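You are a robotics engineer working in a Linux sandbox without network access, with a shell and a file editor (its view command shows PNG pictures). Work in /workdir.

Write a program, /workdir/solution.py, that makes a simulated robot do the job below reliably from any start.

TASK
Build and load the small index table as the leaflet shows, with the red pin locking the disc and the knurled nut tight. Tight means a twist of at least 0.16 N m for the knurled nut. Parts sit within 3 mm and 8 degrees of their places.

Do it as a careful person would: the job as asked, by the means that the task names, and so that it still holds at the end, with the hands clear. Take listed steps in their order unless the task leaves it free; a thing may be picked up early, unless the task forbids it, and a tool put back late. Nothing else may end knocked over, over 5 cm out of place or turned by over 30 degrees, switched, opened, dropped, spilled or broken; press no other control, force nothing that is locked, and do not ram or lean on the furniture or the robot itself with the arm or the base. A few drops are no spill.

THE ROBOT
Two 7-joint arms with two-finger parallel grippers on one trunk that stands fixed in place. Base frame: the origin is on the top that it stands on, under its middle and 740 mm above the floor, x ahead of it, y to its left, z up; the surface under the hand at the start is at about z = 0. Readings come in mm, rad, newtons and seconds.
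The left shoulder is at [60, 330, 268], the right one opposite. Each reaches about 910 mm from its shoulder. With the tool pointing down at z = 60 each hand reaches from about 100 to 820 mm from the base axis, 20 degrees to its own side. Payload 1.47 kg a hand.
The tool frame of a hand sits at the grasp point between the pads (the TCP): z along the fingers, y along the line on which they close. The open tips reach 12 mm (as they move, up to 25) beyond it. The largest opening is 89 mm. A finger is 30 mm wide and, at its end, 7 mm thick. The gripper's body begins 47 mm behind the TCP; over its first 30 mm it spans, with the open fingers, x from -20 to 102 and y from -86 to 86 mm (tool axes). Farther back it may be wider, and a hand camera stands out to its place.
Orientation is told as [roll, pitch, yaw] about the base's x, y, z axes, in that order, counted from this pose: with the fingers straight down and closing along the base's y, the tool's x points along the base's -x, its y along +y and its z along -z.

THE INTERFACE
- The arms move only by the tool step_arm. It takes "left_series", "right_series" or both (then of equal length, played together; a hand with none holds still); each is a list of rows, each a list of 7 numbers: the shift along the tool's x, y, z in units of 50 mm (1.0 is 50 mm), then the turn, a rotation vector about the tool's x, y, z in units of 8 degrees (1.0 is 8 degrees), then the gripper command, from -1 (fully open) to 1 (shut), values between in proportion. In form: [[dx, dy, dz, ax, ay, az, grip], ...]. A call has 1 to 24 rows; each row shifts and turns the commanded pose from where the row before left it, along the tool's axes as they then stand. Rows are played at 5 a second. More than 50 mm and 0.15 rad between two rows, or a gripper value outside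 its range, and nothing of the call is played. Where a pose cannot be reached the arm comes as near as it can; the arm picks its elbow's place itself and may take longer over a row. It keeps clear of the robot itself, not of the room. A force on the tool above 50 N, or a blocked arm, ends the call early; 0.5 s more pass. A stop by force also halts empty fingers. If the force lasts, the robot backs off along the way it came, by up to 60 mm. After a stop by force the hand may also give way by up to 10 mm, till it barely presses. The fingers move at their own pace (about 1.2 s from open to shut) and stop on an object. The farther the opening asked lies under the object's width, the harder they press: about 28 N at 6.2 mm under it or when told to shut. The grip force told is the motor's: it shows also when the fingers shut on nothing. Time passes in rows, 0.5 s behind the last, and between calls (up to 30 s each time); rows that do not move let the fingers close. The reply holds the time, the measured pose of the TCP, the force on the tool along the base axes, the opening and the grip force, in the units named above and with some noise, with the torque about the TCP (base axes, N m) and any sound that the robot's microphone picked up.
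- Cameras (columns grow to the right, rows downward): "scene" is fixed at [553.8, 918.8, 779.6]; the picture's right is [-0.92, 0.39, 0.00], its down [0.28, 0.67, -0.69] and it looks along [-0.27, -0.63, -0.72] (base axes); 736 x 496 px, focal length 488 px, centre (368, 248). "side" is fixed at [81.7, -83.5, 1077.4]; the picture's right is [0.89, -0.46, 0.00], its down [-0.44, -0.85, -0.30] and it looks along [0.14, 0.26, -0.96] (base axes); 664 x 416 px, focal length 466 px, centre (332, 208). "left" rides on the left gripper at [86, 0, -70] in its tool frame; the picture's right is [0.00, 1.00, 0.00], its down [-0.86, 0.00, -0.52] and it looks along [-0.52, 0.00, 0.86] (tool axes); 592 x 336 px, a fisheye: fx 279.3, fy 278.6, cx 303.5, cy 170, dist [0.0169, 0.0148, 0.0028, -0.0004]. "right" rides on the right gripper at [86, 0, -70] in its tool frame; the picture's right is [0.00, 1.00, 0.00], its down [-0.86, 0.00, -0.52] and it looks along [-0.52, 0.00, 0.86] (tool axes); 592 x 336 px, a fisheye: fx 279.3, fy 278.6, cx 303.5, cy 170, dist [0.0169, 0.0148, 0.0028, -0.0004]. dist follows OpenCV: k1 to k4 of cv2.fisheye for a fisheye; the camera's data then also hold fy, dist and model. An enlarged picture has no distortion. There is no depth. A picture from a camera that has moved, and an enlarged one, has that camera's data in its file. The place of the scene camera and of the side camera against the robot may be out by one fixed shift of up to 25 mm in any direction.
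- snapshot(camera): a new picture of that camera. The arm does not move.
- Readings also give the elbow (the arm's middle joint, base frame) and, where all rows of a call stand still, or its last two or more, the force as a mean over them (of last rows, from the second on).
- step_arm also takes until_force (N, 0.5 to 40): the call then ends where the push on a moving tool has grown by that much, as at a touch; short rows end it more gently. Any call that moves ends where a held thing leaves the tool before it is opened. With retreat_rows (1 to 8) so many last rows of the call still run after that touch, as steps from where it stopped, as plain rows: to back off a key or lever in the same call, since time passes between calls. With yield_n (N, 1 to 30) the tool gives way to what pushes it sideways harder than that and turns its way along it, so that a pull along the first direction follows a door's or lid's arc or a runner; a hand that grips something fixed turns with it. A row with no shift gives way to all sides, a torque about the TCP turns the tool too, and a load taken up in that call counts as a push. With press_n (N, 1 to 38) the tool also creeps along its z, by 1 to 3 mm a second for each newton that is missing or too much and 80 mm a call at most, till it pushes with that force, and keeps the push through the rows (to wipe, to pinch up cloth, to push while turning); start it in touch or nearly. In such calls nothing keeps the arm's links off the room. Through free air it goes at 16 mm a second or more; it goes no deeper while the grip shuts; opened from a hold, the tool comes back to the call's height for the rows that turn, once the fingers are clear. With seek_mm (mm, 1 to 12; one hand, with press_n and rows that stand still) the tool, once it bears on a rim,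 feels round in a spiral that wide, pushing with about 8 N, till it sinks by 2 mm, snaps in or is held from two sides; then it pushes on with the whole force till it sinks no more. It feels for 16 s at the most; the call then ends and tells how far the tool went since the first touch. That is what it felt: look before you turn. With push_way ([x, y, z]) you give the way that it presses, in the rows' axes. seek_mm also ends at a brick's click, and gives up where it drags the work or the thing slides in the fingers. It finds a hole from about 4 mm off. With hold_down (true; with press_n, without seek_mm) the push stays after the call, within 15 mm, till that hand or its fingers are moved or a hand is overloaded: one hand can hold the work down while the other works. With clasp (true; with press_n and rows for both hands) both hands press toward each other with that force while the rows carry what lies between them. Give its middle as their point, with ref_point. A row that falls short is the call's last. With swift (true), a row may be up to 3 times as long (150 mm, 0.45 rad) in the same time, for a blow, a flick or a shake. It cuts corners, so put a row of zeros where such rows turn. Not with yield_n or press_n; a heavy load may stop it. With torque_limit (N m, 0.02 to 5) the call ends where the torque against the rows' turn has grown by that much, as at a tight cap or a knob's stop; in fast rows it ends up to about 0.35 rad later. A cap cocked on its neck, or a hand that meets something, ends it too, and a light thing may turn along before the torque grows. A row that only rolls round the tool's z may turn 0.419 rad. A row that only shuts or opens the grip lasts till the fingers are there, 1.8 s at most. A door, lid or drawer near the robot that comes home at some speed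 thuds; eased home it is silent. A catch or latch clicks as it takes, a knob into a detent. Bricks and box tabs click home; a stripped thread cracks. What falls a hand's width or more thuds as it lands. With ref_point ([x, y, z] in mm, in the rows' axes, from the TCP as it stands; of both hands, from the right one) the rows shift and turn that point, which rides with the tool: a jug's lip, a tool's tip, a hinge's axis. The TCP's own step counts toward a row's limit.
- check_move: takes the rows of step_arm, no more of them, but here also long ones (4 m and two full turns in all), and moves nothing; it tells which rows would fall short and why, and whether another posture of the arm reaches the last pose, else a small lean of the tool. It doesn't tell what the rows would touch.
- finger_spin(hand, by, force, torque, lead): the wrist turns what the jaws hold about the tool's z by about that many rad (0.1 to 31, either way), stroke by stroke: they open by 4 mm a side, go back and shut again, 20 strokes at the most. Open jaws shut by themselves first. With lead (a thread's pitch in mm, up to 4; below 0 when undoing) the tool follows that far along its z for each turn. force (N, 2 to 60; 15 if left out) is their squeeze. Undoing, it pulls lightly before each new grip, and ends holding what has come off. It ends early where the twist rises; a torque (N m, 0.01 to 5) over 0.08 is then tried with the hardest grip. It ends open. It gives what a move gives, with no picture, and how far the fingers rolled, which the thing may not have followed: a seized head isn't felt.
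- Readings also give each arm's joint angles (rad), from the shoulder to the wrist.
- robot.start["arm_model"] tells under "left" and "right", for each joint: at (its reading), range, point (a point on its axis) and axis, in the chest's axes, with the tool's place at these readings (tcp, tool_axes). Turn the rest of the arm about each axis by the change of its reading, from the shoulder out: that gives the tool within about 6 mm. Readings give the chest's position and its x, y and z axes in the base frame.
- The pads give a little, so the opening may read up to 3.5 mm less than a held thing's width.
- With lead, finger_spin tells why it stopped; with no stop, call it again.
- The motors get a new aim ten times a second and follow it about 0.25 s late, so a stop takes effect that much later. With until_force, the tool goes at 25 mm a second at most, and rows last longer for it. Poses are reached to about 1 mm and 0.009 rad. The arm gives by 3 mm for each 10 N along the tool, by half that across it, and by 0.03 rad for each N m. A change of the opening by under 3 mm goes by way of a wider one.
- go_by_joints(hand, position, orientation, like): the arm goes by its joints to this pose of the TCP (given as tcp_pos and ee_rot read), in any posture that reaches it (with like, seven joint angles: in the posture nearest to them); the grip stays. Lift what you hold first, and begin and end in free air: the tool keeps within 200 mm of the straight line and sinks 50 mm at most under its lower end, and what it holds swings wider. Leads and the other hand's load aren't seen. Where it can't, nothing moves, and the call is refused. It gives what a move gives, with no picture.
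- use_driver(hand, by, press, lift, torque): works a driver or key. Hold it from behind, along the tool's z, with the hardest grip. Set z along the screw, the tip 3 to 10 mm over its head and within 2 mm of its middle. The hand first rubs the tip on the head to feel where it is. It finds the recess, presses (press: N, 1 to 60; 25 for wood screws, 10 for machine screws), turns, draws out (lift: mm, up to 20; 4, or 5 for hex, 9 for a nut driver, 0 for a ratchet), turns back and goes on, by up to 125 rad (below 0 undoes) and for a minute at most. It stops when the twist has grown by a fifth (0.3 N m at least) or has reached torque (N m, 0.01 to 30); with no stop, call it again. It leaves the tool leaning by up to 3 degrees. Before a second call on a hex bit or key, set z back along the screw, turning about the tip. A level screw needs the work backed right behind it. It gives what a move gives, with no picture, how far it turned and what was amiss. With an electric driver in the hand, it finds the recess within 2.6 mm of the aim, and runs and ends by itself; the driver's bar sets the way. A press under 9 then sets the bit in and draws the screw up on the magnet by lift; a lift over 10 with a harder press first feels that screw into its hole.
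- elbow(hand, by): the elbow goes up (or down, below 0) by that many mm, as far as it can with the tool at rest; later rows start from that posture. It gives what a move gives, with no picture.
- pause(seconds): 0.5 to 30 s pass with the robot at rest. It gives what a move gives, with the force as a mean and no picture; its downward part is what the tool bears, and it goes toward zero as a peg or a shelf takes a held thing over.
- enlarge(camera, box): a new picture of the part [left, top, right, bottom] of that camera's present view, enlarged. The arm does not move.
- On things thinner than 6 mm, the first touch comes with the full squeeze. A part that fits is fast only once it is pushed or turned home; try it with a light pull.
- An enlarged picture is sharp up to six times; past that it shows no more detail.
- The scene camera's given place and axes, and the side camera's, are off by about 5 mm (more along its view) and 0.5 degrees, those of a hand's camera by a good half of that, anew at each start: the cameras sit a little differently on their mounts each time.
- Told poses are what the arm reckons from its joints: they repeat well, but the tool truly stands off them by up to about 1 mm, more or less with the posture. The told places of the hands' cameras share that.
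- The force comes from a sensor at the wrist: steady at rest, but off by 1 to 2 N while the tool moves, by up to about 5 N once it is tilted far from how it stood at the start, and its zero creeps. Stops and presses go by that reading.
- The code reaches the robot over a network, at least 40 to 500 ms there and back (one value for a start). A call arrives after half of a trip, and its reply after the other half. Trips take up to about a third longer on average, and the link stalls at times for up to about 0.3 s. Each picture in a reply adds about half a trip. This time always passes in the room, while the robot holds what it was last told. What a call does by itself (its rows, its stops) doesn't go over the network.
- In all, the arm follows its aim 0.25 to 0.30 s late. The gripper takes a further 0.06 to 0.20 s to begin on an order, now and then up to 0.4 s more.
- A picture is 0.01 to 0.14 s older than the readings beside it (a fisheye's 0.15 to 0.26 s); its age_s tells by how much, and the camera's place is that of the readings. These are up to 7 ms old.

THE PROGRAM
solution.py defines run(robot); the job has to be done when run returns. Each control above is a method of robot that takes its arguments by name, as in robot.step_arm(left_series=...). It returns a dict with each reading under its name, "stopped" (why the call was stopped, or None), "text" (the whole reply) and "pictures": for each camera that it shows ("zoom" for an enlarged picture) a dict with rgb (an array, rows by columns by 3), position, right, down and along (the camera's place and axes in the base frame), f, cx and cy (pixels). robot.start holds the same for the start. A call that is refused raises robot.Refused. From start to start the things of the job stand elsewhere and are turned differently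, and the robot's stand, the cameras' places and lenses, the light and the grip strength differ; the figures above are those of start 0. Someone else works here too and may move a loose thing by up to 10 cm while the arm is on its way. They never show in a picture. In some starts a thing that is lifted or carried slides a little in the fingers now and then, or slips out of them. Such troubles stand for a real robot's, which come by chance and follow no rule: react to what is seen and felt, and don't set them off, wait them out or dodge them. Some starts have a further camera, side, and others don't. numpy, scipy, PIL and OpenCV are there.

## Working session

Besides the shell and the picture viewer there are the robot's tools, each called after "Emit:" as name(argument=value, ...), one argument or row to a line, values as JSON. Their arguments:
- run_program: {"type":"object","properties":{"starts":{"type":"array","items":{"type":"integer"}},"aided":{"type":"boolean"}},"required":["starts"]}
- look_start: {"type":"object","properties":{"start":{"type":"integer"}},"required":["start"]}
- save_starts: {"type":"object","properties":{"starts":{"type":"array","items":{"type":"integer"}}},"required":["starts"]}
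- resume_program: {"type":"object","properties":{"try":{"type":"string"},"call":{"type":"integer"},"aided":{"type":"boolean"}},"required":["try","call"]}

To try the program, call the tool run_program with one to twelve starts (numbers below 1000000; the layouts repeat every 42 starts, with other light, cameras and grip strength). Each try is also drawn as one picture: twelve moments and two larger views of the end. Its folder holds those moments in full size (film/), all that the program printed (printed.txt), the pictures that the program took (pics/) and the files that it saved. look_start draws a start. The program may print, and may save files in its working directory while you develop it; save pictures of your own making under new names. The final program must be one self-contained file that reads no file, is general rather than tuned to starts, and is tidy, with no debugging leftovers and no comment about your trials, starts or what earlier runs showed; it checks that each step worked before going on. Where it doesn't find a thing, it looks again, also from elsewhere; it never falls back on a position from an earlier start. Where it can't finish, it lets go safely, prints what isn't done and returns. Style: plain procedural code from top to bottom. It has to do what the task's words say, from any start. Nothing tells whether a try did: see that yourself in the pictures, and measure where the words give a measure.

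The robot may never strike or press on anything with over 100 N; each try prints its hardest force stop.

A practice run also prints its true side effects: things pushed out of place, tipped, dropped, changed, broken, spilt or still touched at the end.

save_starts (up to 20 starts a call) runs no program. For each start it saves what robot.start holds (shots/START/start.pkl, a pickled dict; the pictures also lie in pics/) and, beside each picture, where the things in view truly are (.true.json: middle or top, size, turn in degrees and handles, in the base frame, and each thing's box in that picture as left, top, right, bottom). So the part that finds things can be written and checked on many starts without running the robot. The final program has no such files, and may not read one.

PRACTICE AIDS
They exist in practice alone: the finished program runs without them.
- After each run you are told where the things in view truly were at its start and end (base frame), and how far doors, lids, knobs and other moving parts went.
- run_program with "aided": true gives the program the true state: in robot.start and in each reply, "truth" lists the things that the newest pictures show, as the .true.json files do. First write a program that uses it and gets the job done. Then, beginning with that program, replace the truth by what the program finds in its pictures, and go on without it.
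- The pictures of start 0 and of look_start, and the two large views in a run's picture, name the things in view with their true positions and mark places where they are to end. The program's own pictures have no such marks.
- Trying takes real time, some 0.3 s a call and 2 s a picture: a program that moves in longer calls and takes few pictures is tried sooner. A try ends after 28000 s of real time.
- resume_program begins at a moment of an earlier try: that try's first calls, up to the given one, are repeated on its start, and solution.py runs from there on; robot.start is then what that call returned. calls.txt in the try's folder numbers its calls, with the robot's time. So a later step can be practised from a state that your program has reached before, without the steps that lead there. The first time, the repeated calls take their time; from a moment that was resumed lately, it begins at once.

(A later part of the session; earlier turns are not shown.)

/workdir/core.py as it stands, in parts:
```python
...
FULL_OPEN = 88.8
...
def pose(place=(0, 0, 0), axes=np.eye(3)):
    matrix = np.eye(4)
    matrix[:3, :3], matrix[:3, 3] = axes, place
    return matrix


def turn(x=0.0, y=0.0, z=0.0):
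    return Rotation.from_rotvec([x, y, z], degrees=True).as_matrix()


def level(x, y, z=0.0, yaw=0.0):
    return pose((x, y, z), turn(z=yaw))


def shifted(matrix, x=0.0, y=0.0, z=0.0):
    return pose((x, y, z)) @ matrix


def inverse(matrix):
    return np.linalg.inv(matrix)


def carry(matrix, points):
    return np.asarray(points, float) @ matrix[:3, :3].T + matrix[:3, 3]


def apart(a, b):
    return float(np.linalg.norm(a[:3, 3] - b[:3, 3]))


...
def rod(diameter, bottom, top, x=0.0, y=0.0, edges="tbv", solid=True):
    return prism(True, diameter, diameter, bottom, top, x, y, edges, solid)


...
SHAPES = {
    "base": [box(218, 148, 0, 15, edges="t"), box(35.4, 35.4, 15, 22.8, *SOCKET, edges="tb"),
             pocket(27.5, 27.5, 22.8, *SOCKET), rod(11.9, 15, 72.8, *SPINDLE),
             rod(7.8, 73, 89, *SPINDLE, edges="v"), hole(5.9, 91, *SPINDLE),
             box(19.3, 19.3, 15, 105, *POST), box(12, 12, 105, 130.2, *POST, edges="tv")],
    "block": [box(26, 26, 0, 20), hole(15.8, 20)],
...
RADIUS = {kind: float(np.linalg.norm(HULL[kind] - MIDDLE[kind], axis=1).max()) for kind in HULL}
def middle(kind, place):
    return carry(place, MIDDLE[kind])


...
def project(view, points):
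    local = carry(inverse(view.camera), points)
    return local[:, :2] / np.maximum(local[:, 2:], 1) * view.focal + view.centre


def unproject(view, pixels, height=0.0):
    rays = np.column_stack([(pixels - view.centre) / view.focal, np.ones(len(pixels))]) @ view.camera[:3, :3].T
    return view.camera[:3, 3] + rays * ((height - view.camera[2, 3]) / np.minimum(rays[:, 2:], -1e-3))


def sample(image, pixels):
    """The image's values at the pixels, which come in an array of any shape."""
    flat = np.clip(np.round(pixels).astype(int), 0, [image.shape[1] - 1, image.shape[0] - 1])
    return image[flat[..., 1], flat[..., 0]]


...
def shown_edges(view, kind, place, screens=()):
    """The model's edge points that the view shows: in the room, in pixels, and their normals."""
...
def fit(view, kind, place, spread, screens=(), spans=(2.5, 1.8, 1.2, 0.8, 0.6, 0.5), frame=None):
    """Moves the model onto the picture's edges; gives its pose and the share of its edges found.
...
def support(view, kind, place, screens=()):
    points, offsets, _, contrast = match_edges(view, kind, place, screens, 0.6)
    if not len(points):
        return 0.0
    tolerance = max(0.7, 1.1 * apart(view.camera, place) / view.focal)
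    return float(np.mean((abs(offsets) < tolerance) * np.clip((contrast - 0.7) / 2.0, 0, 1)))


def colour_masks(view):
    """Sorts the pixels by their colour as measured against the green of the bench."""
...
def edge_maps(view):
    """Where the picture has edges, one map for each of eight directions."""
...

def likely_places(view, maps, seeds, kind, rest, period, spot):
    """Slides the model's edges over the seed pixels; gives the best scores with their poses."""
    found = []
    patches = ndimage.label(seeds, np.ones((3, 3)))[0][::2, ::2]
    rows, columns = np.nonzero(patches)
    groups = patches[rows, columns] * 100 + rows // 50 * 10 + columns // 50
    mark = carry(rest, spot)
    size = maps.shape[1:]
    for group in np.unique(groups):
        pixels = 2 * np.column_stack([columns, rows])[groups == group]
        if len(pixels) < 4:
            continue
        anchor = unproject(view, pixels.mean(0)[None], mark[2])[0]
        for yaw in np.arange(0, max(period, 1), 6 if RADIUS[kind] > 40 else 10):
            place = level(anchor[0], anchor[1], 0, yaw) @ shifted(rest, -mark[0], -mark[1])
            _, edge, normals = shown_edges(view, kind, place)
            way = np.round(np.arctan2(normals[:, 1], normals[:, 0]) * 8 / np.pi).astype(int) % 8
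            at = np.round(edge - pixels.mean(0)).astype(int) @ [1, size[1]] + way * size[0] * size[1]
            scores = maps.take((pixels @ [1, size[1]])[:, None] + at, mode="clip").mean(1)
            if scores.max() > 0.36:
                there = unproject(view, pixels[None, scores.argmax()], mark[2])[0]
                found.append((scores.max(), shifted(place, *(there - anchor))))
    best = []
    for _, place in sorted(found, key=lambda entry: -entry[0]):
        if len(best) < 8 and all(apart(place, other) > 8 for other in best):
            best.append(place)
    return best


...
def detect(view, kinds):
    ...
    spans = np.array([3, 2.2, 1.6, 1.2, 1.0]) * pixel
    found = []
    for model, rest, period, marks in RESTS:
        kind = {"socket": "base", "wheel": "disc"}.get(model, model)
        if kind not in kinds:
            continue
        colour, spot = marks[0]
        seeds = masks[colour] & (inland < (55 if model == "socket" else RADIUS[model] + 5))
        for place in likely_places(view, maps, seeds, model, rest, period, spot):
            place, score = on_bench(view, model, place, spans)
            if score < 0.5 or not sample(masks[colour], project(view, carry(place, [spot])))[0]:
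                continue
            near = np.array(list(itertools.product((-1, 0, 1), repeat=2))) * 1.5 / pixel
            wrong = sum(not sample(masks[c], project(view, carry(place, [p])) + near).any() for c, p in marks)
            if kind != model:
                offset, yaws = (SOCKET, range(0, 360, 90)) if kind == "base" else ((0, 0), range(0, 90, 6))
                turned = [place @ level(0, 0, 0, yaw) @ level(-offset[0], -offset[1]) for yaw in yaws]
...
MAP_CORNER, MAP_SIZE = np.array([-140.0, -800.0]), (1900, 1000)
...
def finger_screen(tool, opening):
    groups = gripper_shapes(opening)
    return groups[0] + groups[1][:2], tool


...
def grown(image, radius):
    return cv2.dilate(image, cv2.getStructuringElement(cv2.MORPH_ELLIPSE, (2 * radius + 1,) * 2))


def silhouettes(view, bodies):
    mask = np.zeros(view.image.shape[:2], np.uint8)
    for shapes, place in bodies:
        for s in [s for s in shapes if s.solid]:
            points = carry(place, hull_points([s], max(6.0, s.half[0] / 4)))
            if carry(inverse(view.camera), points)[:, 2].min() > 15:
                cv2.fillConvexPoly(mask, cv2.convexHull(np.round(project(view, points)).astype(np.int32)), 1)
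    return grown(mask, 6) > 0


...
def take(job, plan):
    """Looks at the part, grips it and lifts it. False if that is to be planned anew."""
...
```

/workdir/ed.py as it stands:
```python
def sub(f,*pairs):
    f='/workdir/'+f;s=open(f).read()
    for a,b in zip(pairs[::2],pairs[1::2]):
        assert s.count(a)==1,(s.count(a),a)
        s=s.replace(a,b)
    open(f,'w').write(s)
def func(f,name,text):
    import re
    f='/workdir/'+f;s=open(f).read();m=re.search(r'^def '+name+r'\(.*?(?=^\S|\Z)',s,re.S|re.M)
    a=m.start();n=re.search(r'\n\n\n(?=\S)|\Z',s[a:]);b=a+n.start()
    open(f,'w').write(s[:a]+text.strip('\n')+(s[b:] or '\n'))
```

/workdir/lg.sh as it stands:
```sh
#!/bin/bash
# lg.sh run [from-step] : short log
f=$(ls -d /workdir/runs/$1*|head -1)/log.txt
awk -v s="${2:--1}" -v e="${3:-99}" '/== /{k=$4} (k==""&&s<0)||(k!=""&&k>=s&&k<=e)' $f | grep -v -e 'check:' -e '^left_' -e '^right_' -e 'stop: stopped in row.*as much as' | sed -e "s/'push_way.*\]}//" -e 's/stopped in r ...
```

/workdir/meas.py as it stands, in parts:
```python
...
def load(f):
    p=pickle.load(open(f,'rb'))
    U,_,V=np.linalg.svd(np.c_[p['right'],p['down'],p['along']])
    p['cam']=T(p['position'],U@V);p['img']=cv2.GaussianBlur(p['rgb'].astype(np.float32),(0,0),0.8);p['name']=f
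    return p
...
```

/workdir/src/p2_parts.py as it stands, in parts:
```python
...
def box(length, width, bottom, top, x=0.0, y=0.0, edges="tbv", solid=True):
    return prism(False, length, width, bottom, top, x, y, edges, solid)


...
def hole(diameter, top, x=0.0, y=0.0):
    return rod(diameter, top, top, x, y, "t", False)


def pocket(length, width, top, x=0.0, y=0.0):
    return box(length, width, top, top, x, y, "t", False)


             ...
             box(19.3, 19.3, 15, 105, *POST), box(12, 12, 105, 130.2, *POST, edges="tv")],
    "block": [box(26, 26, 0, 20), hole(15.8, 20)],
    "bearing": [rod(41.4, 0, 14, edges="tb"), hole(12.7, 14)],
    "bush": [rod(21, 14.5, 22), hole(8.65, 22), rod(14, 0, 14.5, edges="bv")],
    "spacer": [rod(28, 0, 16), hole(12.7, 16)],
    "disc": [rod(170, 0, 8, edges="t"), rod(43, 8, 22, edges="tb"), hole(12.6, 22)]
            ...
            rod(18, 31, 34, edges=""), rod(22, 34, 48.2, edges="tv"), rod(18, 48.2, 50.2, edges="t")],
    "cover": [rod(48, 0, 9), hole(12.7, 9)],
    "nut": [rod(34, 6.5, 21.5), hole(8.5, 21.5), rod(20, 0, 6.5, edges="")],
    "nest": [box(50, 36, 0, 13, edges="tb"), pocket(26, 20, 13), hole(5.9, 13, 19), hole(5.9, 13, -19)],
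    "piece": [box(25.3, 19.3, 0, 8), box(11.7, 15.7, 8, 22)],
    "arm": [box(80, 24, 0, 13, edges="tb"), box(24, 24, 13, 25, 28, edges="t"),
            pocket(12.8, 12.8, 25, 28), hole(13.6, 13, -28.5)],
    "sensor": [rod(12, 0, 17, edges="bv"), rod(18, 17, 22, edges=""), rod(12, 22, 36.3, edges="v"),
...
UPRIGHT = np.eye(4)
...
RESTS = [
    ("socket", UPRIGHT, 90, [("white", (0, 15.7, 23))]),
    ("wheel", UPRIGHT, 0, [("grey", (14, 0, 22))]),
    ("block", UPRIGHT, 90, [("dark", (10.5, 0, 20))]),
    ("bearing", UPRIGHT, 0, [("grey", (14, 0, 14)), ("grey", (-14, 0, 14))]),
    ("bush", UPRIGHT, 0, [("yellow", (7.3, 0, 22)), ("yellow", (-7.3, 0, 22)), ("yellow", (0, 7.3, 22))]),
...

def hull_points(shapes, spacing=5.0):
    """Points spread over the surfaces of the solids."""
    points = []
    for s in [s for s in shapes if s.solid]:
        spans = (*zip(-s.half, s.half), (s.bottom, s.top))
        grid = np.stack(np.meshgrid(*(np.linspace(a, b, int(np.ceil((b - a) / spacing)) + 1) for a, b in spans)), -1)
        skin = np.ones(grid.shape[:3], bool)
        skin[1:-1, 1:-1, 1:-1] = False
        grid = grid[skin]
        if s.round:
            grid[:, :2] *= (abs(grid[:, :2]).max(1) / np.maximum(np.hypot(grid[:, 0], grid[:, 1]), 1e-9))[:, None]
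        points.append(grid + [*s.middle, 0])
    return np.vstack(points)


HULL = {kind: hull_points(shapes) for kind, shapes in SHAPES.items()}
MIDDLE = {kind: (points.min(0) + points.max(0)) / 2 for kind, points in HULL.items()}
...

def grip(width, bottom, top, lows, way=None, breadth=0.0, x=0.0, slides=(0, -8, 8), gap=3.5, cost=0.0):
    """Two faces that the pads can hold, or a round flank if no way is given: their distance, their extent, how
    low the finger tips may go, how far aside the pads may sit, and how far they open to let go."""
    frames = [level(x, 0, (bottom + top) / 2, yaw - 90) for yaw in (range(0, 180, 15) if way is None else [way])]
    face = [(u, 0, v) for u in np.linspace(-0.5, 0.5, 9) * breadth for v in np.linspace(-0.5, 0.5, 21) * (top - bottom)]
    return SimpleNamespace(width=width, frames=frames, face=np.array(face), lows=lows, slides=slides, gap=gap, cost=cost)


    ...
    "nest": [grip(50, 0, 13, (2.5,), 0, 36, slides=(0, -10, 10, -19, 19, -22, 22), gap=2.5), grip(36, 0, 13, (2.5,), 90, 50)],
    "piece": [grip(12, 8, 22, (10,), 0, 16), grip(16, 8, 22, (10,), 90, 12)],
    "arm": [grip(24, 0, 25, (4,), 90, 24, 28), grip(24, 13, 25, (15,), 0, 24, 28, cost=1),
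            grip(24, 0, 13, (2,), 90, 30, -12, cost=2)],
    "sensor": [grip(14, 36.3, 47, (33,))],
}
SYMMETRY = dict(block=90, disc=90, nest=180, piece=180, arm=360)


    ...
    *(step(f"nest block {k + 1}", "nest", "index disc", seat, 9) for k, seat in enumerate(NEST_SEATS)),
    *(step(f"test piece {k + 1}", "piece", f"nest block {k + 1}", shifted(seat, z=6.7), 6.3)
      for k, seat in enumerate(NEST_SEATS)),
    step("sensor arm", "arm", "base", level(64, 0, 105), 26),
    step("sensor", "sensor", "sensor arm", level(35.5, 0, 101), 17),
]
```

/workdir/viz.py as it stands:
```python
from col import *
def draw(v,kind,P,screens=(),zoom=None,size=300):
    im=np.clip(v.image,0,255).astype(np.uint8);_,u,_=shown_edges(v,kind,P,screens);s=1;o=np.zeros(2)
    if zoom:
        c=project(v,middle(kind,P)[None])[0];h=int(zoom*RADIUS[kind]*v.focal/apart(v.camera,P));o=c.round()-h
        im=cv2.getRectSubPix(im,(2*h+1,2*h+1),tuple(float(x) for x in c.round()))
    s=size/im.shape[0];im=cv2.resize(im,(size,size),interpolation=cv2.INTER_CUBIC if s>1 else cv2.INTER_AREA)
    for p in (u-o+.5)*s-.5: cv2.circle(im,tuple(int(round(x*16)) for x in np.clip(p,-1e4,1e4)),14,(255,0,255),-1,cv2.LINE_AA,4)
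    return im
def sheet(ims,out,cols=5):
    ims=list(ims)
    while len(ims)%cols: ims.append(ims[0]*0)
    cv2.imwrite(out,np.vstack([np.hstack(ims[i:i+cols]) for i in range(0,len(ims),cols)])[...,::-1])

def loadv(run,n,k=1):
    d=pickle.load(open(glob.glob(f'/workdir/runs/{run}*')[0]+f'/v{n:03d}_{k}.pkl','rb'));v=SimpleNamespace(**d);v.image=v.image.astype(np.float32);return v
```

View /workdir/pics/ov.png

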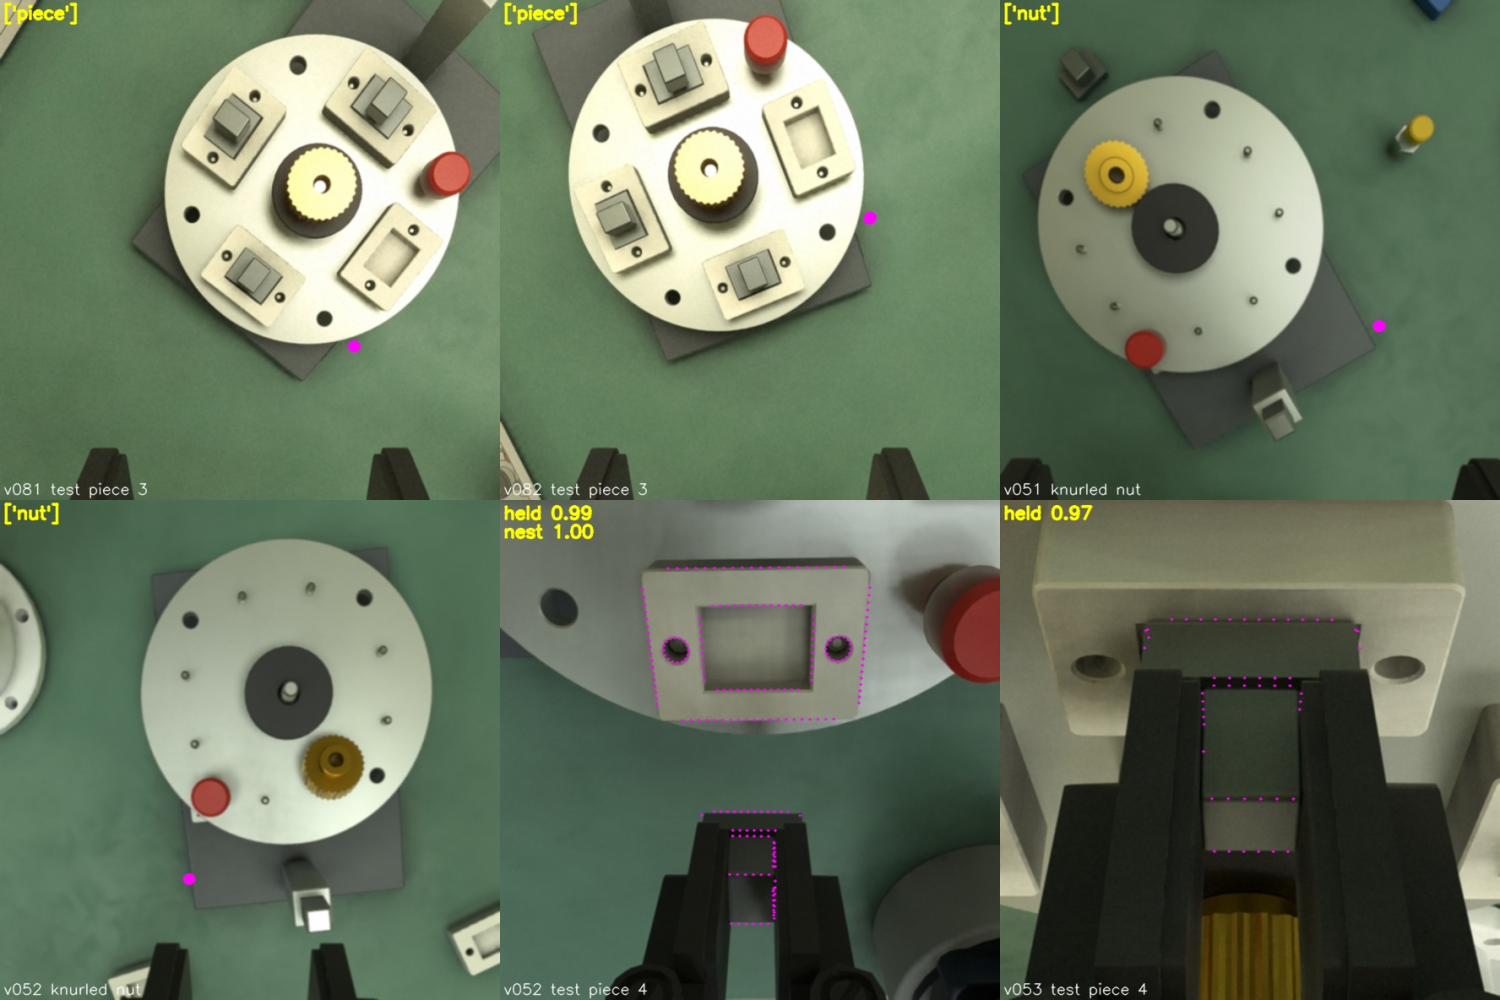

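```bash
cd /workdir && grep -H "is_seated v.* pin" runs/015_start*/log.txt | cut -c1-130; python3 - <<'E'
import re,glob,cv2,numpy as np
I=[]
for f in sorted(glob.glob('/workdir/runs/015_start*/log.txt')):
    for m in re.finditer(r'is_seated (v\d+) pin',open(f).read()):
        I.append(cv2.resize(cv2.imread(f.replace('log.txt',m[1]+'.jpg')),(330,330),interpolation=cv2.INTER_AREA))
while len(I)%4:I.append(I[0]*0)
cv2.imwrite('/workdir/pics/ov.png',np.vstack([np.hstack(I[i:i+4]) for i in range(0,len(I),4)]))
E
```

```text
runs/015_start0/log.txt:[259 514s]   is_seated v023 pin 0.99 [-0.21  0.35 -0.53] [ 0.13 -0.03  0.  ]
runs/015_start1/log.txt:[214 508s]   is_seated v021 pin 1.00 [-0.31  0.86 -0.1 ] [-0.02  0.16 -0.  ]
runs/015_start10/log.txt:[275 542s]   is_seated v030 pin 0.68 [-0.15  0.7   9.67] [-0.41  0.1   0.01]
runs/015_start10/log.txt:[339 637s]   is_seated v037 pin 0.29 [ 0.74 -1.1   0.55] [ 0.17  0.06 -0.01]
runs/015_start10/log.txt:[392 724s]   is_seated v043 pin 1.00 [-0.22  0.61 -0.84] [-0.03 -0.06 -0.  ]
runs/015_start12/log.txt:[386 904s]   is_seated v046 pin 1.00 [ 0.34 -0.68 -0.51] [0.08 0.15 0.  ]
runs/015_start3/log.txt:[284 510s]   is_seated v034 pin 1.00 [-0.94  0.05 -0.63] [ 0.14 -0.15  0.  ]
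runs/015_start4/log.txt:[242 518s]   is_seated v022 pin 0.97 [ 0.67 -0.42 -0.94] [0.03 0.03 0.  ]
runs/015_start5/log.txt:[230 491s]   is_seated v025 pin 1.00 [-0.88  0.24 -0.76] [ 0.05 -0.09  0.  ]
runs/015_start9/log.txt:[230 436s]   is_seated v022 pin 1.00 [-0.58  0.42 -0.81] [-0.09  0.03 -0.  ]
```

View /workdir/pics/ov.png

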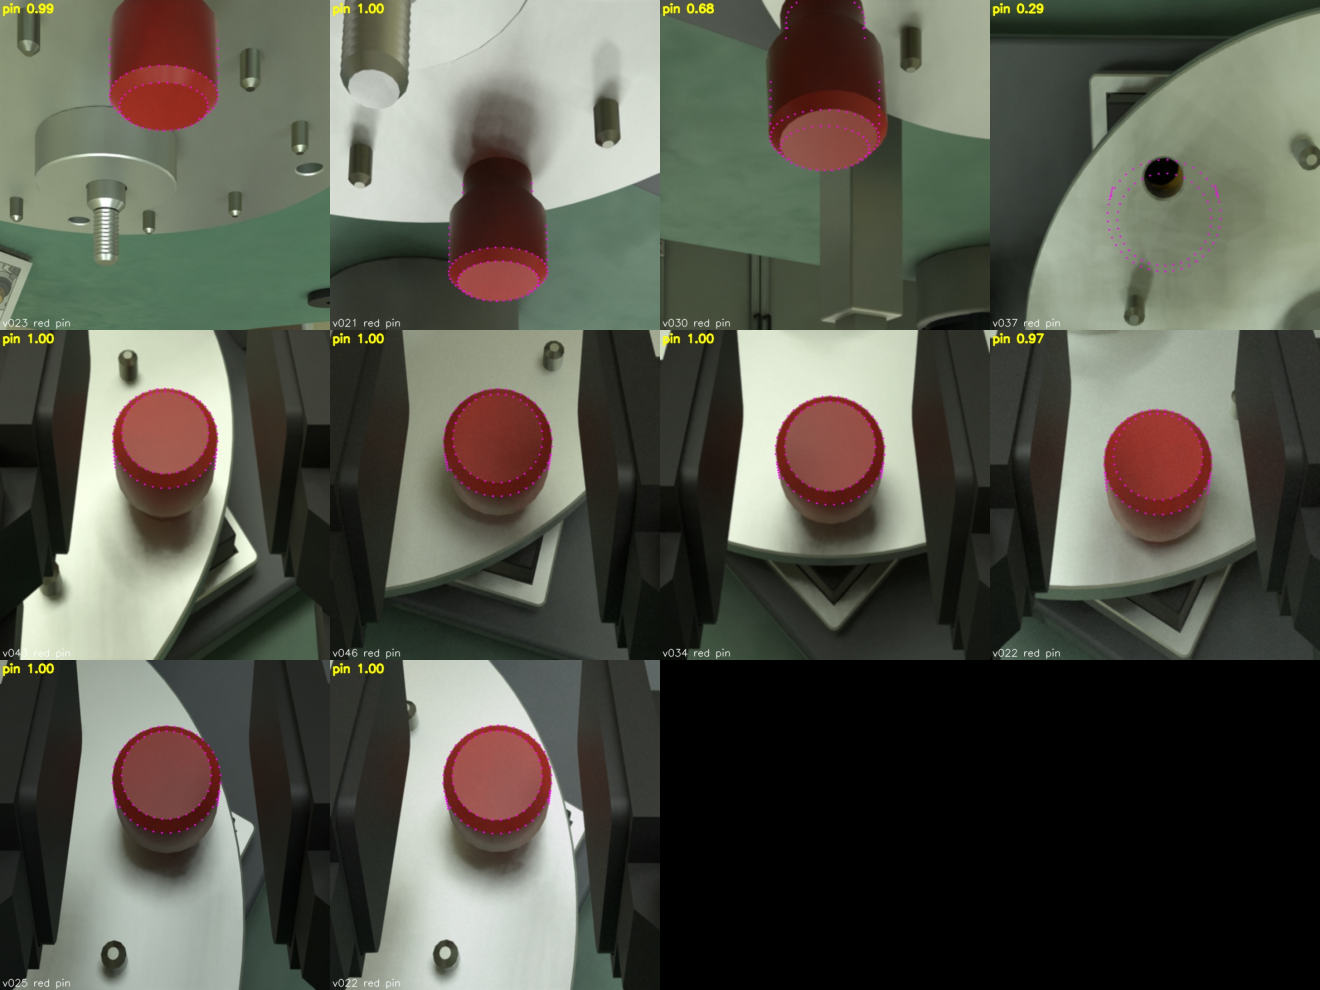

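```bash
cd /workdir && W=175 ./lg.sh 015_start10 5 5; grep -h "is_seated v.* piece" runs/015_start*/log.txt | awk '{print $6}' | sort | head -5 | tr '\n' ' '
```

```text
[225 448s] == 5 red pin
[227 448s] plan pin [141. 114.] left relay=False w=22 pick [228. -64. 276. -12.] c=2.5 drop [192. -9. 128. 78.] c=0.6 price=3.5 held=[-41.4 27.9]
[230 456s] take v025 pin 0.95 [0.75 0.24 0.3] [0. -0. 2.73]
[232 461s] sink to 0 left -0.7 xy [-0.42 -0.04] F [0.2 0.2 -0.7]
[234 463s] grip [-1.25 -0.2 -1.28] [0. -0. -0.11] w 21.7
[238 468s] MOVE SHORT left [192. -9. 122. 128. 0. 78.] [260. -39. 122. 210. 0. 29.] [1.49 -1.26 -0.79 3.16 -1.33 1.17 1.53] None
[240 474s] sink to 12 left 11.9 xy [-0.04 1.32] F [0.3 0. -1.1]
[241 476s] sink to -2 left 1.0 xy [-0.14 1.02] F [0.5 -0.2 -0.8]
[243 479s] FAIL insert
[250 479s] plan pin [141. 115.] left relay=False w=22 pick [225. -62. 96. 32.] c=3.6 drop [220. -10. 219. -58.] c=0.0 price=4.7 held=[35.3 46.]
[254 489s] take v026 pin 0.95 [0.88 2.06 0.03] [0. -0. 0.07]
[256 496s] sink to 0 left 1.1 xy [0.04 0.] F [0.7 -0.5 -0.9]
[258 498s] grip [0.66 -0.38 1.53] [0. -0. -0.24] w 21.7
[262 508s] held v027 0.96 [-0.02 0.11 -0.] [-0. -0.01 0.] w 21.7
[262 508s] measure_seat v027 disc 0.93 [1.39 0.34 0.09] [-0. 0. 0.03]
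[264 513s] sink to 28 left 27.9 xy [0.5 -0.06] F [1. -0.6 -0.8]
[265 515s] sink to -2 left 14.7 xy [0.9 0.24] F [0.8 -0.6 0.6]
[266 515s] held v028 0.89 [0.04 -0.1 0.04] [0. -0.01 -0.] w 21.7
[267 517s] sink to -2 left 14.6 xy [1.15 0.42] F [1.2 -0.4 0.1]
[268 534s] step_arm None | since the first touch: [3.8, 2.5, -5.6] [283.5, 295.6, 93.1]
[269 536s] sink to -2 left 6.9 xy [4.75 2.52] F [1.3 -1.2 0.4]
[270 536s] held v029 0.47 [8.79 0.05 3.96] [0. 2.29 -0.02] w 22.0
[271 537s] sink to -2 left -1.9 xy [4.33 2.41] F [1.4 -1. 0.3]
[275 542s] is_seated v030 pin 0.68 [-0.15 0.7 9.67] [-0.41 0.1 0.01]
[275 542s] FAIL is_seated
[285 553s] plan pin [260. 283.] right relay=False w=22 pick [645. 72. 152. 0.] c=0.4 drop [644. 72. 197. 0.] c=0.3 price=1.0 held=[0. 57.9]
[291 567s] take v031 pin 0.62 [5.8 0.56 -0.02] [0. -0. 0.08]
[291 567s] FAIL take
[310 567s] plan pin [266. 284.] right relay=False w=22 pick [647. 71. 197. 0.] c=0.4 drop [644. 72. 197. 0.] c=0.3 price=0.7 held=[0. 57.9]
[313 573s] take v032 pin 0.63 [1.17 1.17 -0.04] [-0. 0. -0.]
[315 578s] sink to 0 left -0.4 xy [-0.26 0.13] F [-0.1 -0.3 0.3]
[317 580s] grip [-0.99 0.23 -2.88] [-0. 0. -0.1] w 21.7
[321 583s] held v033 0.79 [0.05 -0.11 0.21] [0. -0.01 0.] w 21.7
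[321 583s] measure_seat v033 disc 0.57 [-0.7 -0.7 0.04] [-0. 0. -0.25]
[323 588s] sink to 28 left 27.7 xy [0.36 0.56] F [0. -0.3 -0.2]
[324 590s] sink to -2 left 21.0 xy [0.66 0.46] F [0. -0.5 1.]
[325 590s] held v034 0.79 [0.03 -0.03 0.11] [0. -0.01 -0.] w 21.7
[326 592s] sink to -2 left 20.6 xy [0.23 0.5] F [-0.1 0.2 1.]
[327 609s] step_arm None | since the first touch: [0.3, 0.4, -0.7] [258.7, 284.4, 104.1]
[328 611s] sink to -2 left 18.0 xy [1.43 5.1] F [0. -0.4 1.2]
[329 611s] held v035 0.77 [-1.2 -0.08 -2.27] [0.03 -3.55 0.02] w 21.7
[330 614s] sink to -2 left 19.4 xy [0.48 6.74] F [-0.8 0. 1.1]
[331 628s] step_arm it sank and bears again, or is held from two sides | since the first touch: [-4.0, 1.8, -9.2] [255.8, 290.9, 92.0]
[332 630s] sink to -2 left 4.3 xy [-2.52 12.34] F [-0.1 2. 8.]
[333 630s] held v036 0.60 [-0.59 0.2 1.89] [-0.04 -1.42 -0.07] w 21.7
[334 632s] sink to -2 left -2.1 xy [-2.94 12.11] F [-1.1 2.5 7.2]
[336 635s] MOVE SHORT right [654. 73. 102. 198. 0. 2.] [652. 72. 96. 198. 0. 2.] [-1.63 -0.76 2.79 1.38 0.29 1.02 -0.47] None
[339 637s] is_seated v037 pin 0.29 [0.74 -1.1 0.55] [0.17 0.06 -0.01]
[341 648s] MOVE SHORT right [380. -75. 330. 180. 0. 0.] [379. -75. 334. 180. 0. 0.] [-2.85 1.02 2.2 2.01 -0.79 1.8 0.76] None
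[346 659s] wide v038 [(np.float64(0.76), 'pin', array([249., 390., 11.]))]
[346 659s] FAIL is_seated
[354 659s] plan pin [249. 365.] left relay=True w=22 pick [192. 10. 80. 32.] c=0.4 drop [398. 21. 99. 32.] c=0.0 price=2.0 held=[-34.4 2.4]
[357 668s] take v039 pin 0.92 [1.52 1.02 -0.01] [-0. -0. -1.18]
[359 673s] sink to 0 left 0.1 xy [-0.55 0.23] F [0.4 -0.2 -0.5]
[361 675s] grip [1.55 -0.27 0.66] [-0. -0. 0.37] w 21.7
[364 681s] sink to 12 left 11.7 xy [0.11 -0.82] F [0.5 0.1 -0.6]
[365 684s] sink to -2 left 0.5 xy [0.61 -0.02] F [0.6 0.1 -0.1]
[369 687s] plan pin [431. 475.] left relay=False w=22 pick [403. 17. 102. -12.] c=0.0 drop [211. -9. 67. 78.] c=0.0 price=1.7 held=[-49.2 29.6]
[372 690s] take v040 pin 0.91 [0.72 -0.02 0.41] [-0. -0. 0.11]
[374 696s] sink to 0 left 0.0 xy [0.26 -0.06] F [0. 0. -0.2]
[376 697s] grip [-0.17 -0.17 -1.03] [0. -0. -0.] w 21.7
[380 704s] held v041 0.97 [-1.06 0. -0.97] [0.01 -3.37 -0.] w 21.7
[380 704s] measure_seat v041 disc 1.00 [1.56 1.3 -0.01] [-0. 0. 0.05]
[382 708s] sink to 28 left 28.1 xy [0.46 0.26] F [1.5 -1. -0.7]
[383 710s] sink to -2 left 21.2 xy [0.36 0.26] F [1.5 -0.9 1.2]
[384 710s] held v042 0.97 [-0.01 0.01 -0.02] [-0. -0.01 -0.] w 21.7
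[385 712s] sink to -2 left 21.0 xy [0.56 0.48] F [1.7 -0.4 1.3]
[386 719s] step_arm it sank and bears again, or is held from two sides | since the first touch: [-2.4, -1.4, -24.3] [267.9, 298.6, 79.8]
[387 720s] sink to -2 left -2.1 xy [-1.64 -0.92] F [1.6 -0.9 0.1]
[392 724s] is_seated v043 pin 1.00 [-0.22 0.61 -0.84] [-0.03 -0.06 -0.]
0.76 0.83 0.91 0.92 0.94 
```

```bash
cd /workdir && cp -r src src_015
cat col.py | head -30; python3 - <<'E'
from viz import *
import core as C
ims=[]
for run,n in (('015_start10',51),('015_start10',52),('015_start12',52),('015_start12',53)):
    v=loadv(run,n);m=colour_masks(v)['yellow']
    l,k=ndimage.label(m);sz=ndimage.sum(m,l,range(1,k+1));c=np.array(ndimage.center_of_mass(m,l,int(np.argmax(sz))+1))[::-1]
    P=unproject(v,c[None],66)[0]
    for d in (14,15,16,17,18,20):
        SHAPES['nut']=[rod(34,6.5,21.5),rod(8.5,0,21.5,edges='tb',solid=False),rod(d,0,6.5,edges='tbv')]
        pl=pose((P[0],P[1],74.5),turn(y=180));pl,s=fit(v,'nut',pl,[5,5,1,8,8,1],(),(4,3,2,1.5,1,.8,.6))
        print(run,n,d,round(s,2),pl[:3,3].round(1),np.degrees(np.arccos(pl[2,2])).round(),sz.max())
        if d==16: ims.append(draw(v,'nut',pl,zoom=1.3,size=340))
sheet(ims,'pics/ov.png',4)
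E
```

```text
import pickle,json,glob
from core import *
NM={'index table base':'base','thrust bearing':'bearing','spindle spacer':'spacer','lock block':'block','lock bush':'bush','index disc':'disc','hub cover':'cover','nest block':'nest','test piece':'piece','sensor arm':'arm','lock pin':'pin'}
def truth(k):
    T={}
    for f in glob.glob(f'/workdir/shots/{k}/pics/*.true.json'):
        for t in json.load(open(f))['things']: T[tuple(t['centre'])]=(NM.get(t['name'],t['name']),level(*t['centre'][:2],0,t['yaw']))
    return list(T.values())
def survey_of(k):
    V=pickle.load(open(sorted(glob.glob(f'/workdir/runs/01[12]_start{k}/survey.pkl'))[0],'rb'))
    for v in V: v.image=v.image.astype(np.float32)
    return V
KS=(0,1,3,4,5,7,9,10,12,15,17)
if __name__=='__main__':
  np.set_printoptions(precision=2,suppress=True,linewidth=200)
  C={};S={}
  for k in KS:
    V=survey_of(k);tb=[]
    for v in V:
        px=v.image[::4,::4].reshape(-1,3);g=(px[:,1]-px[:,0])/(px[:,1]+5);t=np.median(px[(g>.2)&(px[:,1]>px[:,2])],0);tb.append(t)
        for kind,P in truth(k):
            if not in_frame(v,project(v,P[None,:3,3]),40)[0]: continue
            P2,s=fit(v,kind,P,[5,5,.01,.01,.01,2],spans=(6,5,4,3,2,1.5,1,1));S.setdefault(kind,[]).append((s,apart(P,P2)))
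            c=sample(v.image,project(v,carry(P2,[LOOKS[kind][2]])))[0];C.setdefault(kind,[]).append(c/t*[.62,1,.76])
    tb=np.array(tb);print(k,tb[:8].mean(0).round(),tb[8:].mean(0).round(),(tb[:,0]/tb[:,1]).std().round(3),tb[:,1].min(),tb[:,1].max())
  for kind in C:
    c=np.array(C[kind]);s=np.array(S[kind]);f=np.c_[c[:,1],c[:,0]/c[:,1],c[:,2]/c[:,1]]
    print(kind,len(c),'g,r/g,b/g',*np.percentile(f,[4,50,96],axis=0).T,'supp',np.percentile(s[:,0],[4,25,50,96]),'d',np.percentile(s[:,1],[50,96]))
015_start10 51 14 0.67 [346.9 243.1  74.5] 166.0 4517.0
015_start10 51 15 0.75 [346.7 243.3  74.5] 165.0 4517.0
015_start10 51 16 0.97 [346.4 243.4  74.8] 163.0 4517.0
015_start10 51 17 0.99 [346.6 243.6  74.1] 163.0 4517.0
015_start10 51 18 0.97 [346.9 242.9  74.5] 166.0 4517.0
015_start10 51 20 0.93 [346.9 243.7  74. ] 166.0 4517.0
015_start10 52 14 0.66 [346.9 242.6  74.4] 166.0 4838.0
015_start10 52 15 0.69 [346.5 242.9  74.5] 163.0 4838.0
015_start10 52 16 0.97 [346.4 242.9  74.6] 163.0 4838.0
015_start10 52 17 0.99 [346.6 243.1  74. ] 163.0 4838.0
015_start10 52 18 0.97 [347.  242.5  74.3] 165.0 4838.0
015_start10 52 20 0.93 [347.  243.1  73.9] 165.0 4838.0
015_start12 52 14 0.65 [271.2 179.9  75.1] 169.0 3734.0
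015_start12 52 15 0.76 [273.  181.4  74.1] 163.0 3734.0
015_start12 52 16 0.89 [273.  181.5  74.2] 163.0 3734.0
015_start12 52 17 0.89 [273.1 181.5  73.8] 162.0 3734.0
015_start12 52 18 0.91 [273.  181.2  73.9] 164.0 3734.0
015_start12 52 20 0.77 [273.2 181.5  73.8] 162.0 3734.0
015_start12 53 14 0.62 [271.7 178.9  74. ] 171.0 3492.0
015_start12 53 15 0.57 [271.2 178.6  74.3] 171.0 3492.0
015_start12 53 16 0.76 [272.9 181.3  74.6] 172.0 3492.0
015_start12 53 17 0.84 [273.2 180.9  74.8] 174.0 3492.0
015_start12 53 18 0.79 [273.5 181.1  74.3] 174.0 3492.0
015_start12 53 20 0.66 [273.2 181.   74.5] 174.0 3492.0
```

View /workdir/pics/ov.png

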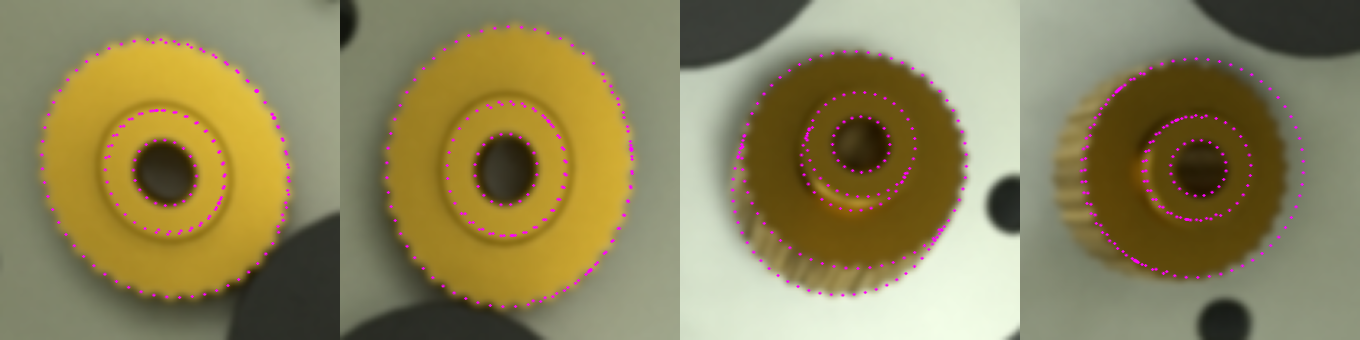

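```bash
cd /workdir && python3 - <<'E'
from ed import *
P='src/p2_parts.py'
sub(P,'''def pocket(length''','''def bore(diameter, top, x=0.0, y=0.0):
    return rod(diameter, 0, top, x, y, "tb", False)


def pocket(length''',
'"block": [box(26, 26, 0, 20), hole(15.8, 20)]','"block": [box(26, 26, 0, 20), bore(15.8, 20)]',
'edges="tb"), hole(12.7, 14)]','edges="tb"), bore(12.7, 14)]',
'hole(8.65, 22), rod(14, 0, 14.5, edges="bv")]','bore(8.65, 22), rod(14, 0, 14.5, edges="bv")]',
'hole(12.7, 16)]','bore(12.7, 16)]','hole(12.7, 9)]','bore(12.7, 9)]',
'hole(8.5, 21.5), rod(20, 0, 6.5, edges="")]','bore(8.5, 21.5), rod(17.5, 0, 6.5, edges="bv")]',
'hole(5.9, 13, 19), hole(5.9, 13, -19)]','bore(5.9, 13, 19), bore(5.9, 13, -19)]',
'pocket(12.8, 12.8, 25, 28), hole(13.6, 13, -28.5)]','box(12.8, 12.8, 0, 25, 28, edges="tb", solid=False), bore(13.6, 13, -28.5)]',
'''def hull_points(''','''LAID = {kind: rest for kind, rest, _, _ in RESTS} | dict(base=UPRIGHT, disc=UPRIGHT)
COLOUR = dict(base="dark", block="dark", bearing="grey", bush="yellow", spacer="blue", disc="grey", pin="red",
              cover="dark", nut="yellow", nest="grey", piece="grey", arm="blue", sensor="yellow")
SYMMETRY = dict(base=360, block=90, disc=90, nest=180, piece=180, arm=360)
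TWO_SIDED = ("block", "bearing", "spacer", "cover")
DELICATE = ("bush", "pin", "nut", "sensor")


def hull_points(''',
'''def grip(width''','''def lying(kind, axes):
    """The pose of a part that is turned to these axes and rests on the origin."""
    points = (HULL[kind] - MIDDLE[kind]) @ axes.T
    return pose((0, 0, -points[:, 2].min()), axes) @ pose(-MIDDLE[kind])


def lean(place):
    """How far a part's axis is from upright."""
    return float(np.degrees(np.arccos(np.clip(place[2, 2], -1, 1))))


def attitudes(kind):
    """Ways in which a part may lie or lean after a fall."""
    leans = (20, 45, 70, 90) + (() if kind in TWO_SIDED else (102, 116, 140, 163, 180))
    sides = range(0, SYMMETRY.get(kind, 90), 90)
    return [UPRIGHT] + [lying(kind, turn(y=angle) @ turn(z=side)) for angle in leans for side in sides]


def grip(width''',
'''    "piece": [grip(12, 8, 22, (10,), 0, 16), grip(16, 8, 22, (10,), 90, 12)],''',
'''    "piece": [grip(12, 8, 22, (10,), 0, 16), grip(16, 8, 22, (10,), 90, 12),
              grip(25.4, 0, 8, (), 0, 19), grip(19.4, 0, 8, (), 90, 25)],''',
'''    "sensor": [grip(14, 36.3, 47, (33,))],
}
SYMMETRY = dict(block=90, disc=90, nest=180, piece=180, arm=360)
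''','''    "sensor": [grip(14, 36.3, 47, (33,)), grip(18, 17, 22, (), cost=1)],
}
''',
'level(35.5, 0, 101), 17)','level(35.5, 0, 99.5), 18.5)',
'shifted(seat, z=6.7), 6.3)','shifted(seat, z=7), 6)')
E
sed -n 1,40p det.py; ls pics/room*.pkl
```

```text
import sys,time
from col import *
for k in map(int,sys.argv[1:]):
    V=survey_of(k);t=time.time();F=[]
    for v in V: F+=detect(v,COUNT)
    G=best_guesses(F);T=truth(k);out=[]
    for kind in COUNT:
        g=[e for e in G if e[1]==kind];s=kind+':'
        for i,(sc,_,P) in enumerate(g):
            tt=[apart(P,Q) for kk,Q in T if kk==kind]
            s+=(' |' if i==COUNT[kind] else ' ')+f'{sc:.2f}'+('' if not tt else '' if min(tt)<8 else f'!({P[0,3]:.0f},{P[1,3]:.0f})')
        out.append(s+(' MISSING' if len(g)<COUNT[kind] else ''))
    print(k,f'{time.time()-t:.0f}s','; '.join(out))
    pickle.dump(G,open(f'pics/g{k}.pkl','wb'))
pics/room0.pkl
pics/room1.pkl
pics/room10.pkl
pics/room12.pkl
pics/room15.pkl
pics/room17.pkl
pics/room3.pkl
pics/room4.pkl
pics/room5.pkl
pics/room7.pkl
pics/room9.pkl
```

```bash
cd /workdir && python3 - <<'E'
from ed import *
P='src/p2_parts.py'
sub(P,', grip(18, 17, 22, (), cost=1)]',']','dict(base=360, block','dict(block','dict(base="dark", block="dark", bearing="grey", bush="yellow", spacer="blue", disc="grey", pin="red",\n              cover','dict(block="dark", bearing="grey", bush="yellow", spacer="blue", disc="grey", pin="red",\n              cover')
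F='src/p3b_find.py'
func(F,'likely_places','''
def likely_places(view, maps, seeds, kind, rests, period, spot, floors=None):
    """Slides the model's edges over the seed pixels; gives the poses that match, the best first."""
    found = []
    floors = np.zeros(seeds.shape, int) if floors is None else floors
    patches = ndimage.label(seeds, np.ones((3, 3)))[0][::2, ::2]
    rows, columns = np.nonzero(patches)
    groups = (patches[rows, columns] * 100 + rows // 50 * 10 + columns // 50) * 1000 + floors[2 * rows, 2 * columns]
    size = maps.shape[1:]
    for group, rest in itertools.product(np.unique(groups), rests):
        pixels = 2 * np.column_stack([columns, rows])[groups == group]
        if len(pixels) < 4:
            continue
        floor, mark = group % 1000, carry(rest, spot)
        anchor = unproject(view, pixels.mean(0)[None], floor + mark[2])[0]
        for yaw in np.arange(0, max(period, 1), 6 if RADIUS[kind] > 40 else 10):
            place = level(anchor[0], anchor[1], floor, yaw) @ shifted(rest, -mark[0], -mark[1])
            _, edge, normals = shown_edges(view, kind, place)
            way = np.round(np.arctan2(normals[:, 1], normals[:, 0]) * 8 / np.pi).astype(int) % 8
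            at = np.round(edge - pixels.mean(0)).astype(int) @ [1, size[1]] + way * size[0] * size[1]
            scores = maps.take((pixels @ [1, size[1]])[:, None] + at, mode="clip").mean(1)
            if scores.max() > 0.3:
                there = unproject(view, pixels[None, scores.argmax()], floor + mark[2])[0]
                found.append((scores.max(), shifted(place, *(there - anchor))))
    return [place for _, place in sorted(found, key=lambda entry: -entry[0])]


def by_spot(kind, places, spots, each):
    """Sorts poses into a few lists, one for each spot, keeping their order."""
    heaps = []
    for place in places:
        heap = next((h for h in heaps if np.linalg.norm((middle(kind, h[0]) - middle(kind, place))[:2]) < 9), None)
        if heap is None and len(heaps) < spots:
            heaps.append([place])
        elif heap is not None and len(heap) < each:
            heap.append(place)
    return heaps
''')
sub(F,'for place in likely_places(view, maps, seeds, model, rest, period, spot):','for (place,) in by_spot(model, likely_places(view, maps, seeds, model, [rest], period, spot), 8, 1):')
open(F,'a').write('''

def known_share(view, kind, place, others):
    """How many of the model's edges in this pose lie on edges of other things."""
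    points, pixels, normals = shown_edges(view, kind, place)
    known, scale = np.zeros(len(points), bool), apart(view.camera, place) / view.focal
    for other in [t for t in others if apart(t.place, place) < RADIUS[t.kind] + 100]:
        _, theirs, across = shown_edges(view, other.kind, other.place)
        gap = (pixels[:, None] - theirs) * scale
        known |= ((abs((gap * across).sum(2)) < 2) & (np.linalg.norm(gap, axis=2) < 5) & (abs(normals @ across.T) > 0.9)).any(1)
    return known.mean()


def any_way_up(view, kind, guesses, screens, spans):
    """Fits freely from each guess; gives the poses and scores, first those that explain most of the picture."""
    fits = [fit(view, kind, guess, [6, 6, 3, 6, 6, 6], screens, spans, pose(middle(kind, guess))) for guess in guesses]
    return sorted(fits, key=lambda result: (0.65 - result[1]) * np.sqrt(len(shown_edges(view, kind, result[0])[0])))


def detect_fallen(view, kind, others, strangers):
    """Spots where a part may lie in any attitude, also on other things, each with the likely poses there."""
    pixel, fingers = view.camera[2, 3] / view.focal, [finger_screen(view.tool, FULL_OPEN)]
    floors = relief(view, [([s for s in SHAPES[t.kind] if s.half.min() > 12], t.place) for t in others])
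    ground = unproject(view, np.indices(floors.shape)[::-1].reshape(2, -1).T)
    free = (floors > 0) | (sample(strangers, ground[:, :2] - MAP_CORNER) == 0).reshape(floors.shape)
    tinted = ndimage.binary_opening(colour_masks(view)[COLOUR[kind]] & free & ~silhouettes(view, fingers), iterations=2)
    seeds = grown(tinted.astype(np.uint8), int((16 if kind == "sensor" else 7) / pixel))
    places = likely_places(view, edge_maps(view), seeds, kind, attitudes(kind), 360, MIDDLE[kind], floors)
    spots = []
    for guesses in by_spot(kind, places, 14, 12):
        fits = any_way_up(view, kind, guesses, fingers, np.array([5, 3.5, 2.5, 1.8, 1.2, 1.0]) * pixel)
        place, score = fits[0]
        score -= max(0.0, known_share(view, kind, place, others) - 0.25)
        if score > 0.5 and sample(tinted, project(view, carry(place, HULL[kind]))).mean() > 0.12:
            spots.append((score, [place for place, _ in fits[:6]]))
    return [guesses for _, guesses in sorted(spots, key=lambda spot: -spot[0])[:4]]
''')
R='src/p3c_room.py'
func(R,'silhouettes','''
def relief(view, bodies):
    """For each pixel, the height of the top of the highest solid that covers it."""
    heights = np.zeros(view.image.shape[:2], np.int16)
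    for shapes, place in bodies:
        for s in [s for s in shapes if s.solid]:
            points = carry(place, hull_points([s], max(6.0, s.half[0] / 4)))
            if carry(inverse(view.camera), points)[:, 2].min() > 15:
                raise_to(heights, project(view, points), points[:, 2].max())
    return heights


def silhouettes(view, bodies):
    return grown(relief(view, bodies), 6) > 0
''')
func(R,'stamp','''
def raise_to(heights, cells, top):
    """Raises the map to this height within the outline of the cells."""
    corners = cv2.convexHull(np.round(cells).astype(np.int32))
    np.maximum(heights, cv2.fillConvexPoly(np.zeros_like(heights), corners, int(round(top))), out=heights)


def stamp(heights, shapes, place):
    for s in [s for s in shapes if s.solid]:
        points = carry(place, hull_points([s], 3.0 if s.half[0] < 30 else 12.0))
        raise_to(heights, points[:, :2] - MAP_CORNER, points[:, 2].max())
''')
E
python3 build.py && cat > t5.py <<'E'
from viz import *
import core as C,time
np.set_printoptions(precision=1,suppress=True,linewidth=200)
ims=[]
for run,n,st,kind in (('015_start10',51,7,'nut'),('015_start12',53,7,'nut'),('015_start7',24,3,'spacer'),('015_start7',25,3,'spacer'),('014_start2',81,14,'piece')):
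    v=loadv(run,n);job=pickle.load(open(f'runs/{run}/state{st}.pkl','rb'))[0]
    t=time.time();S=detect_fallen(v,kind,[t for t in job.things if t.kind!=kind or t.seat is not None],job.strangers)
    print(run,f'{time.time()-t:.1f}s',[(middle(kind,g[0]),round(lean(g[0])),round(support(v,kind,g[0]),2)) for g in S])
    for g in S[:2]: ims.append(draw(v,kind,g[0],zoom=1.6,size=240))
sheet(ims,'pics/ov.png',6)
E
OMP_NUM_THREADS=1 python3 t5.py
```

```text
015_start10 1.4s [(array([349. , 244. ,  65.4]), 166, 1.0)]
015_start12 1.1s [(array([272.8, 178.4,  63.2]), 162, 0.98), (array([277.2, 186.6,  70.7]), 141, 0.54)]
015_start7 0.5s [(array([272.5, -31.7,  27. ]), 90, 0.99), (array([276.4, -21.9,  29.1]), 90, 0.6), (array([268.3, -22.4,  29.8]), 90, 0.53), (array([269.1, -40.8,  28.7]), 94, 0.53)]
015_start7 0.9s [(array([272. , -31.1,  26.8]), 91, 0.99), (array([265.2, -24.1,  28.6]), 88, 0.69), (array([ 411.7, -122.2,   16.1]), 70, 0.58)]
014_start2 20.0s [(array([322.6, -84.6,  75.3]), 117, 0.82), (array([322.6, -71.6,  77.3]), 96, 0.8), (array([310.8, -80.5,  74.7]), 160, 0.96), (array([361.6, -21.7,  76.1]), 2, 0.96)]
```

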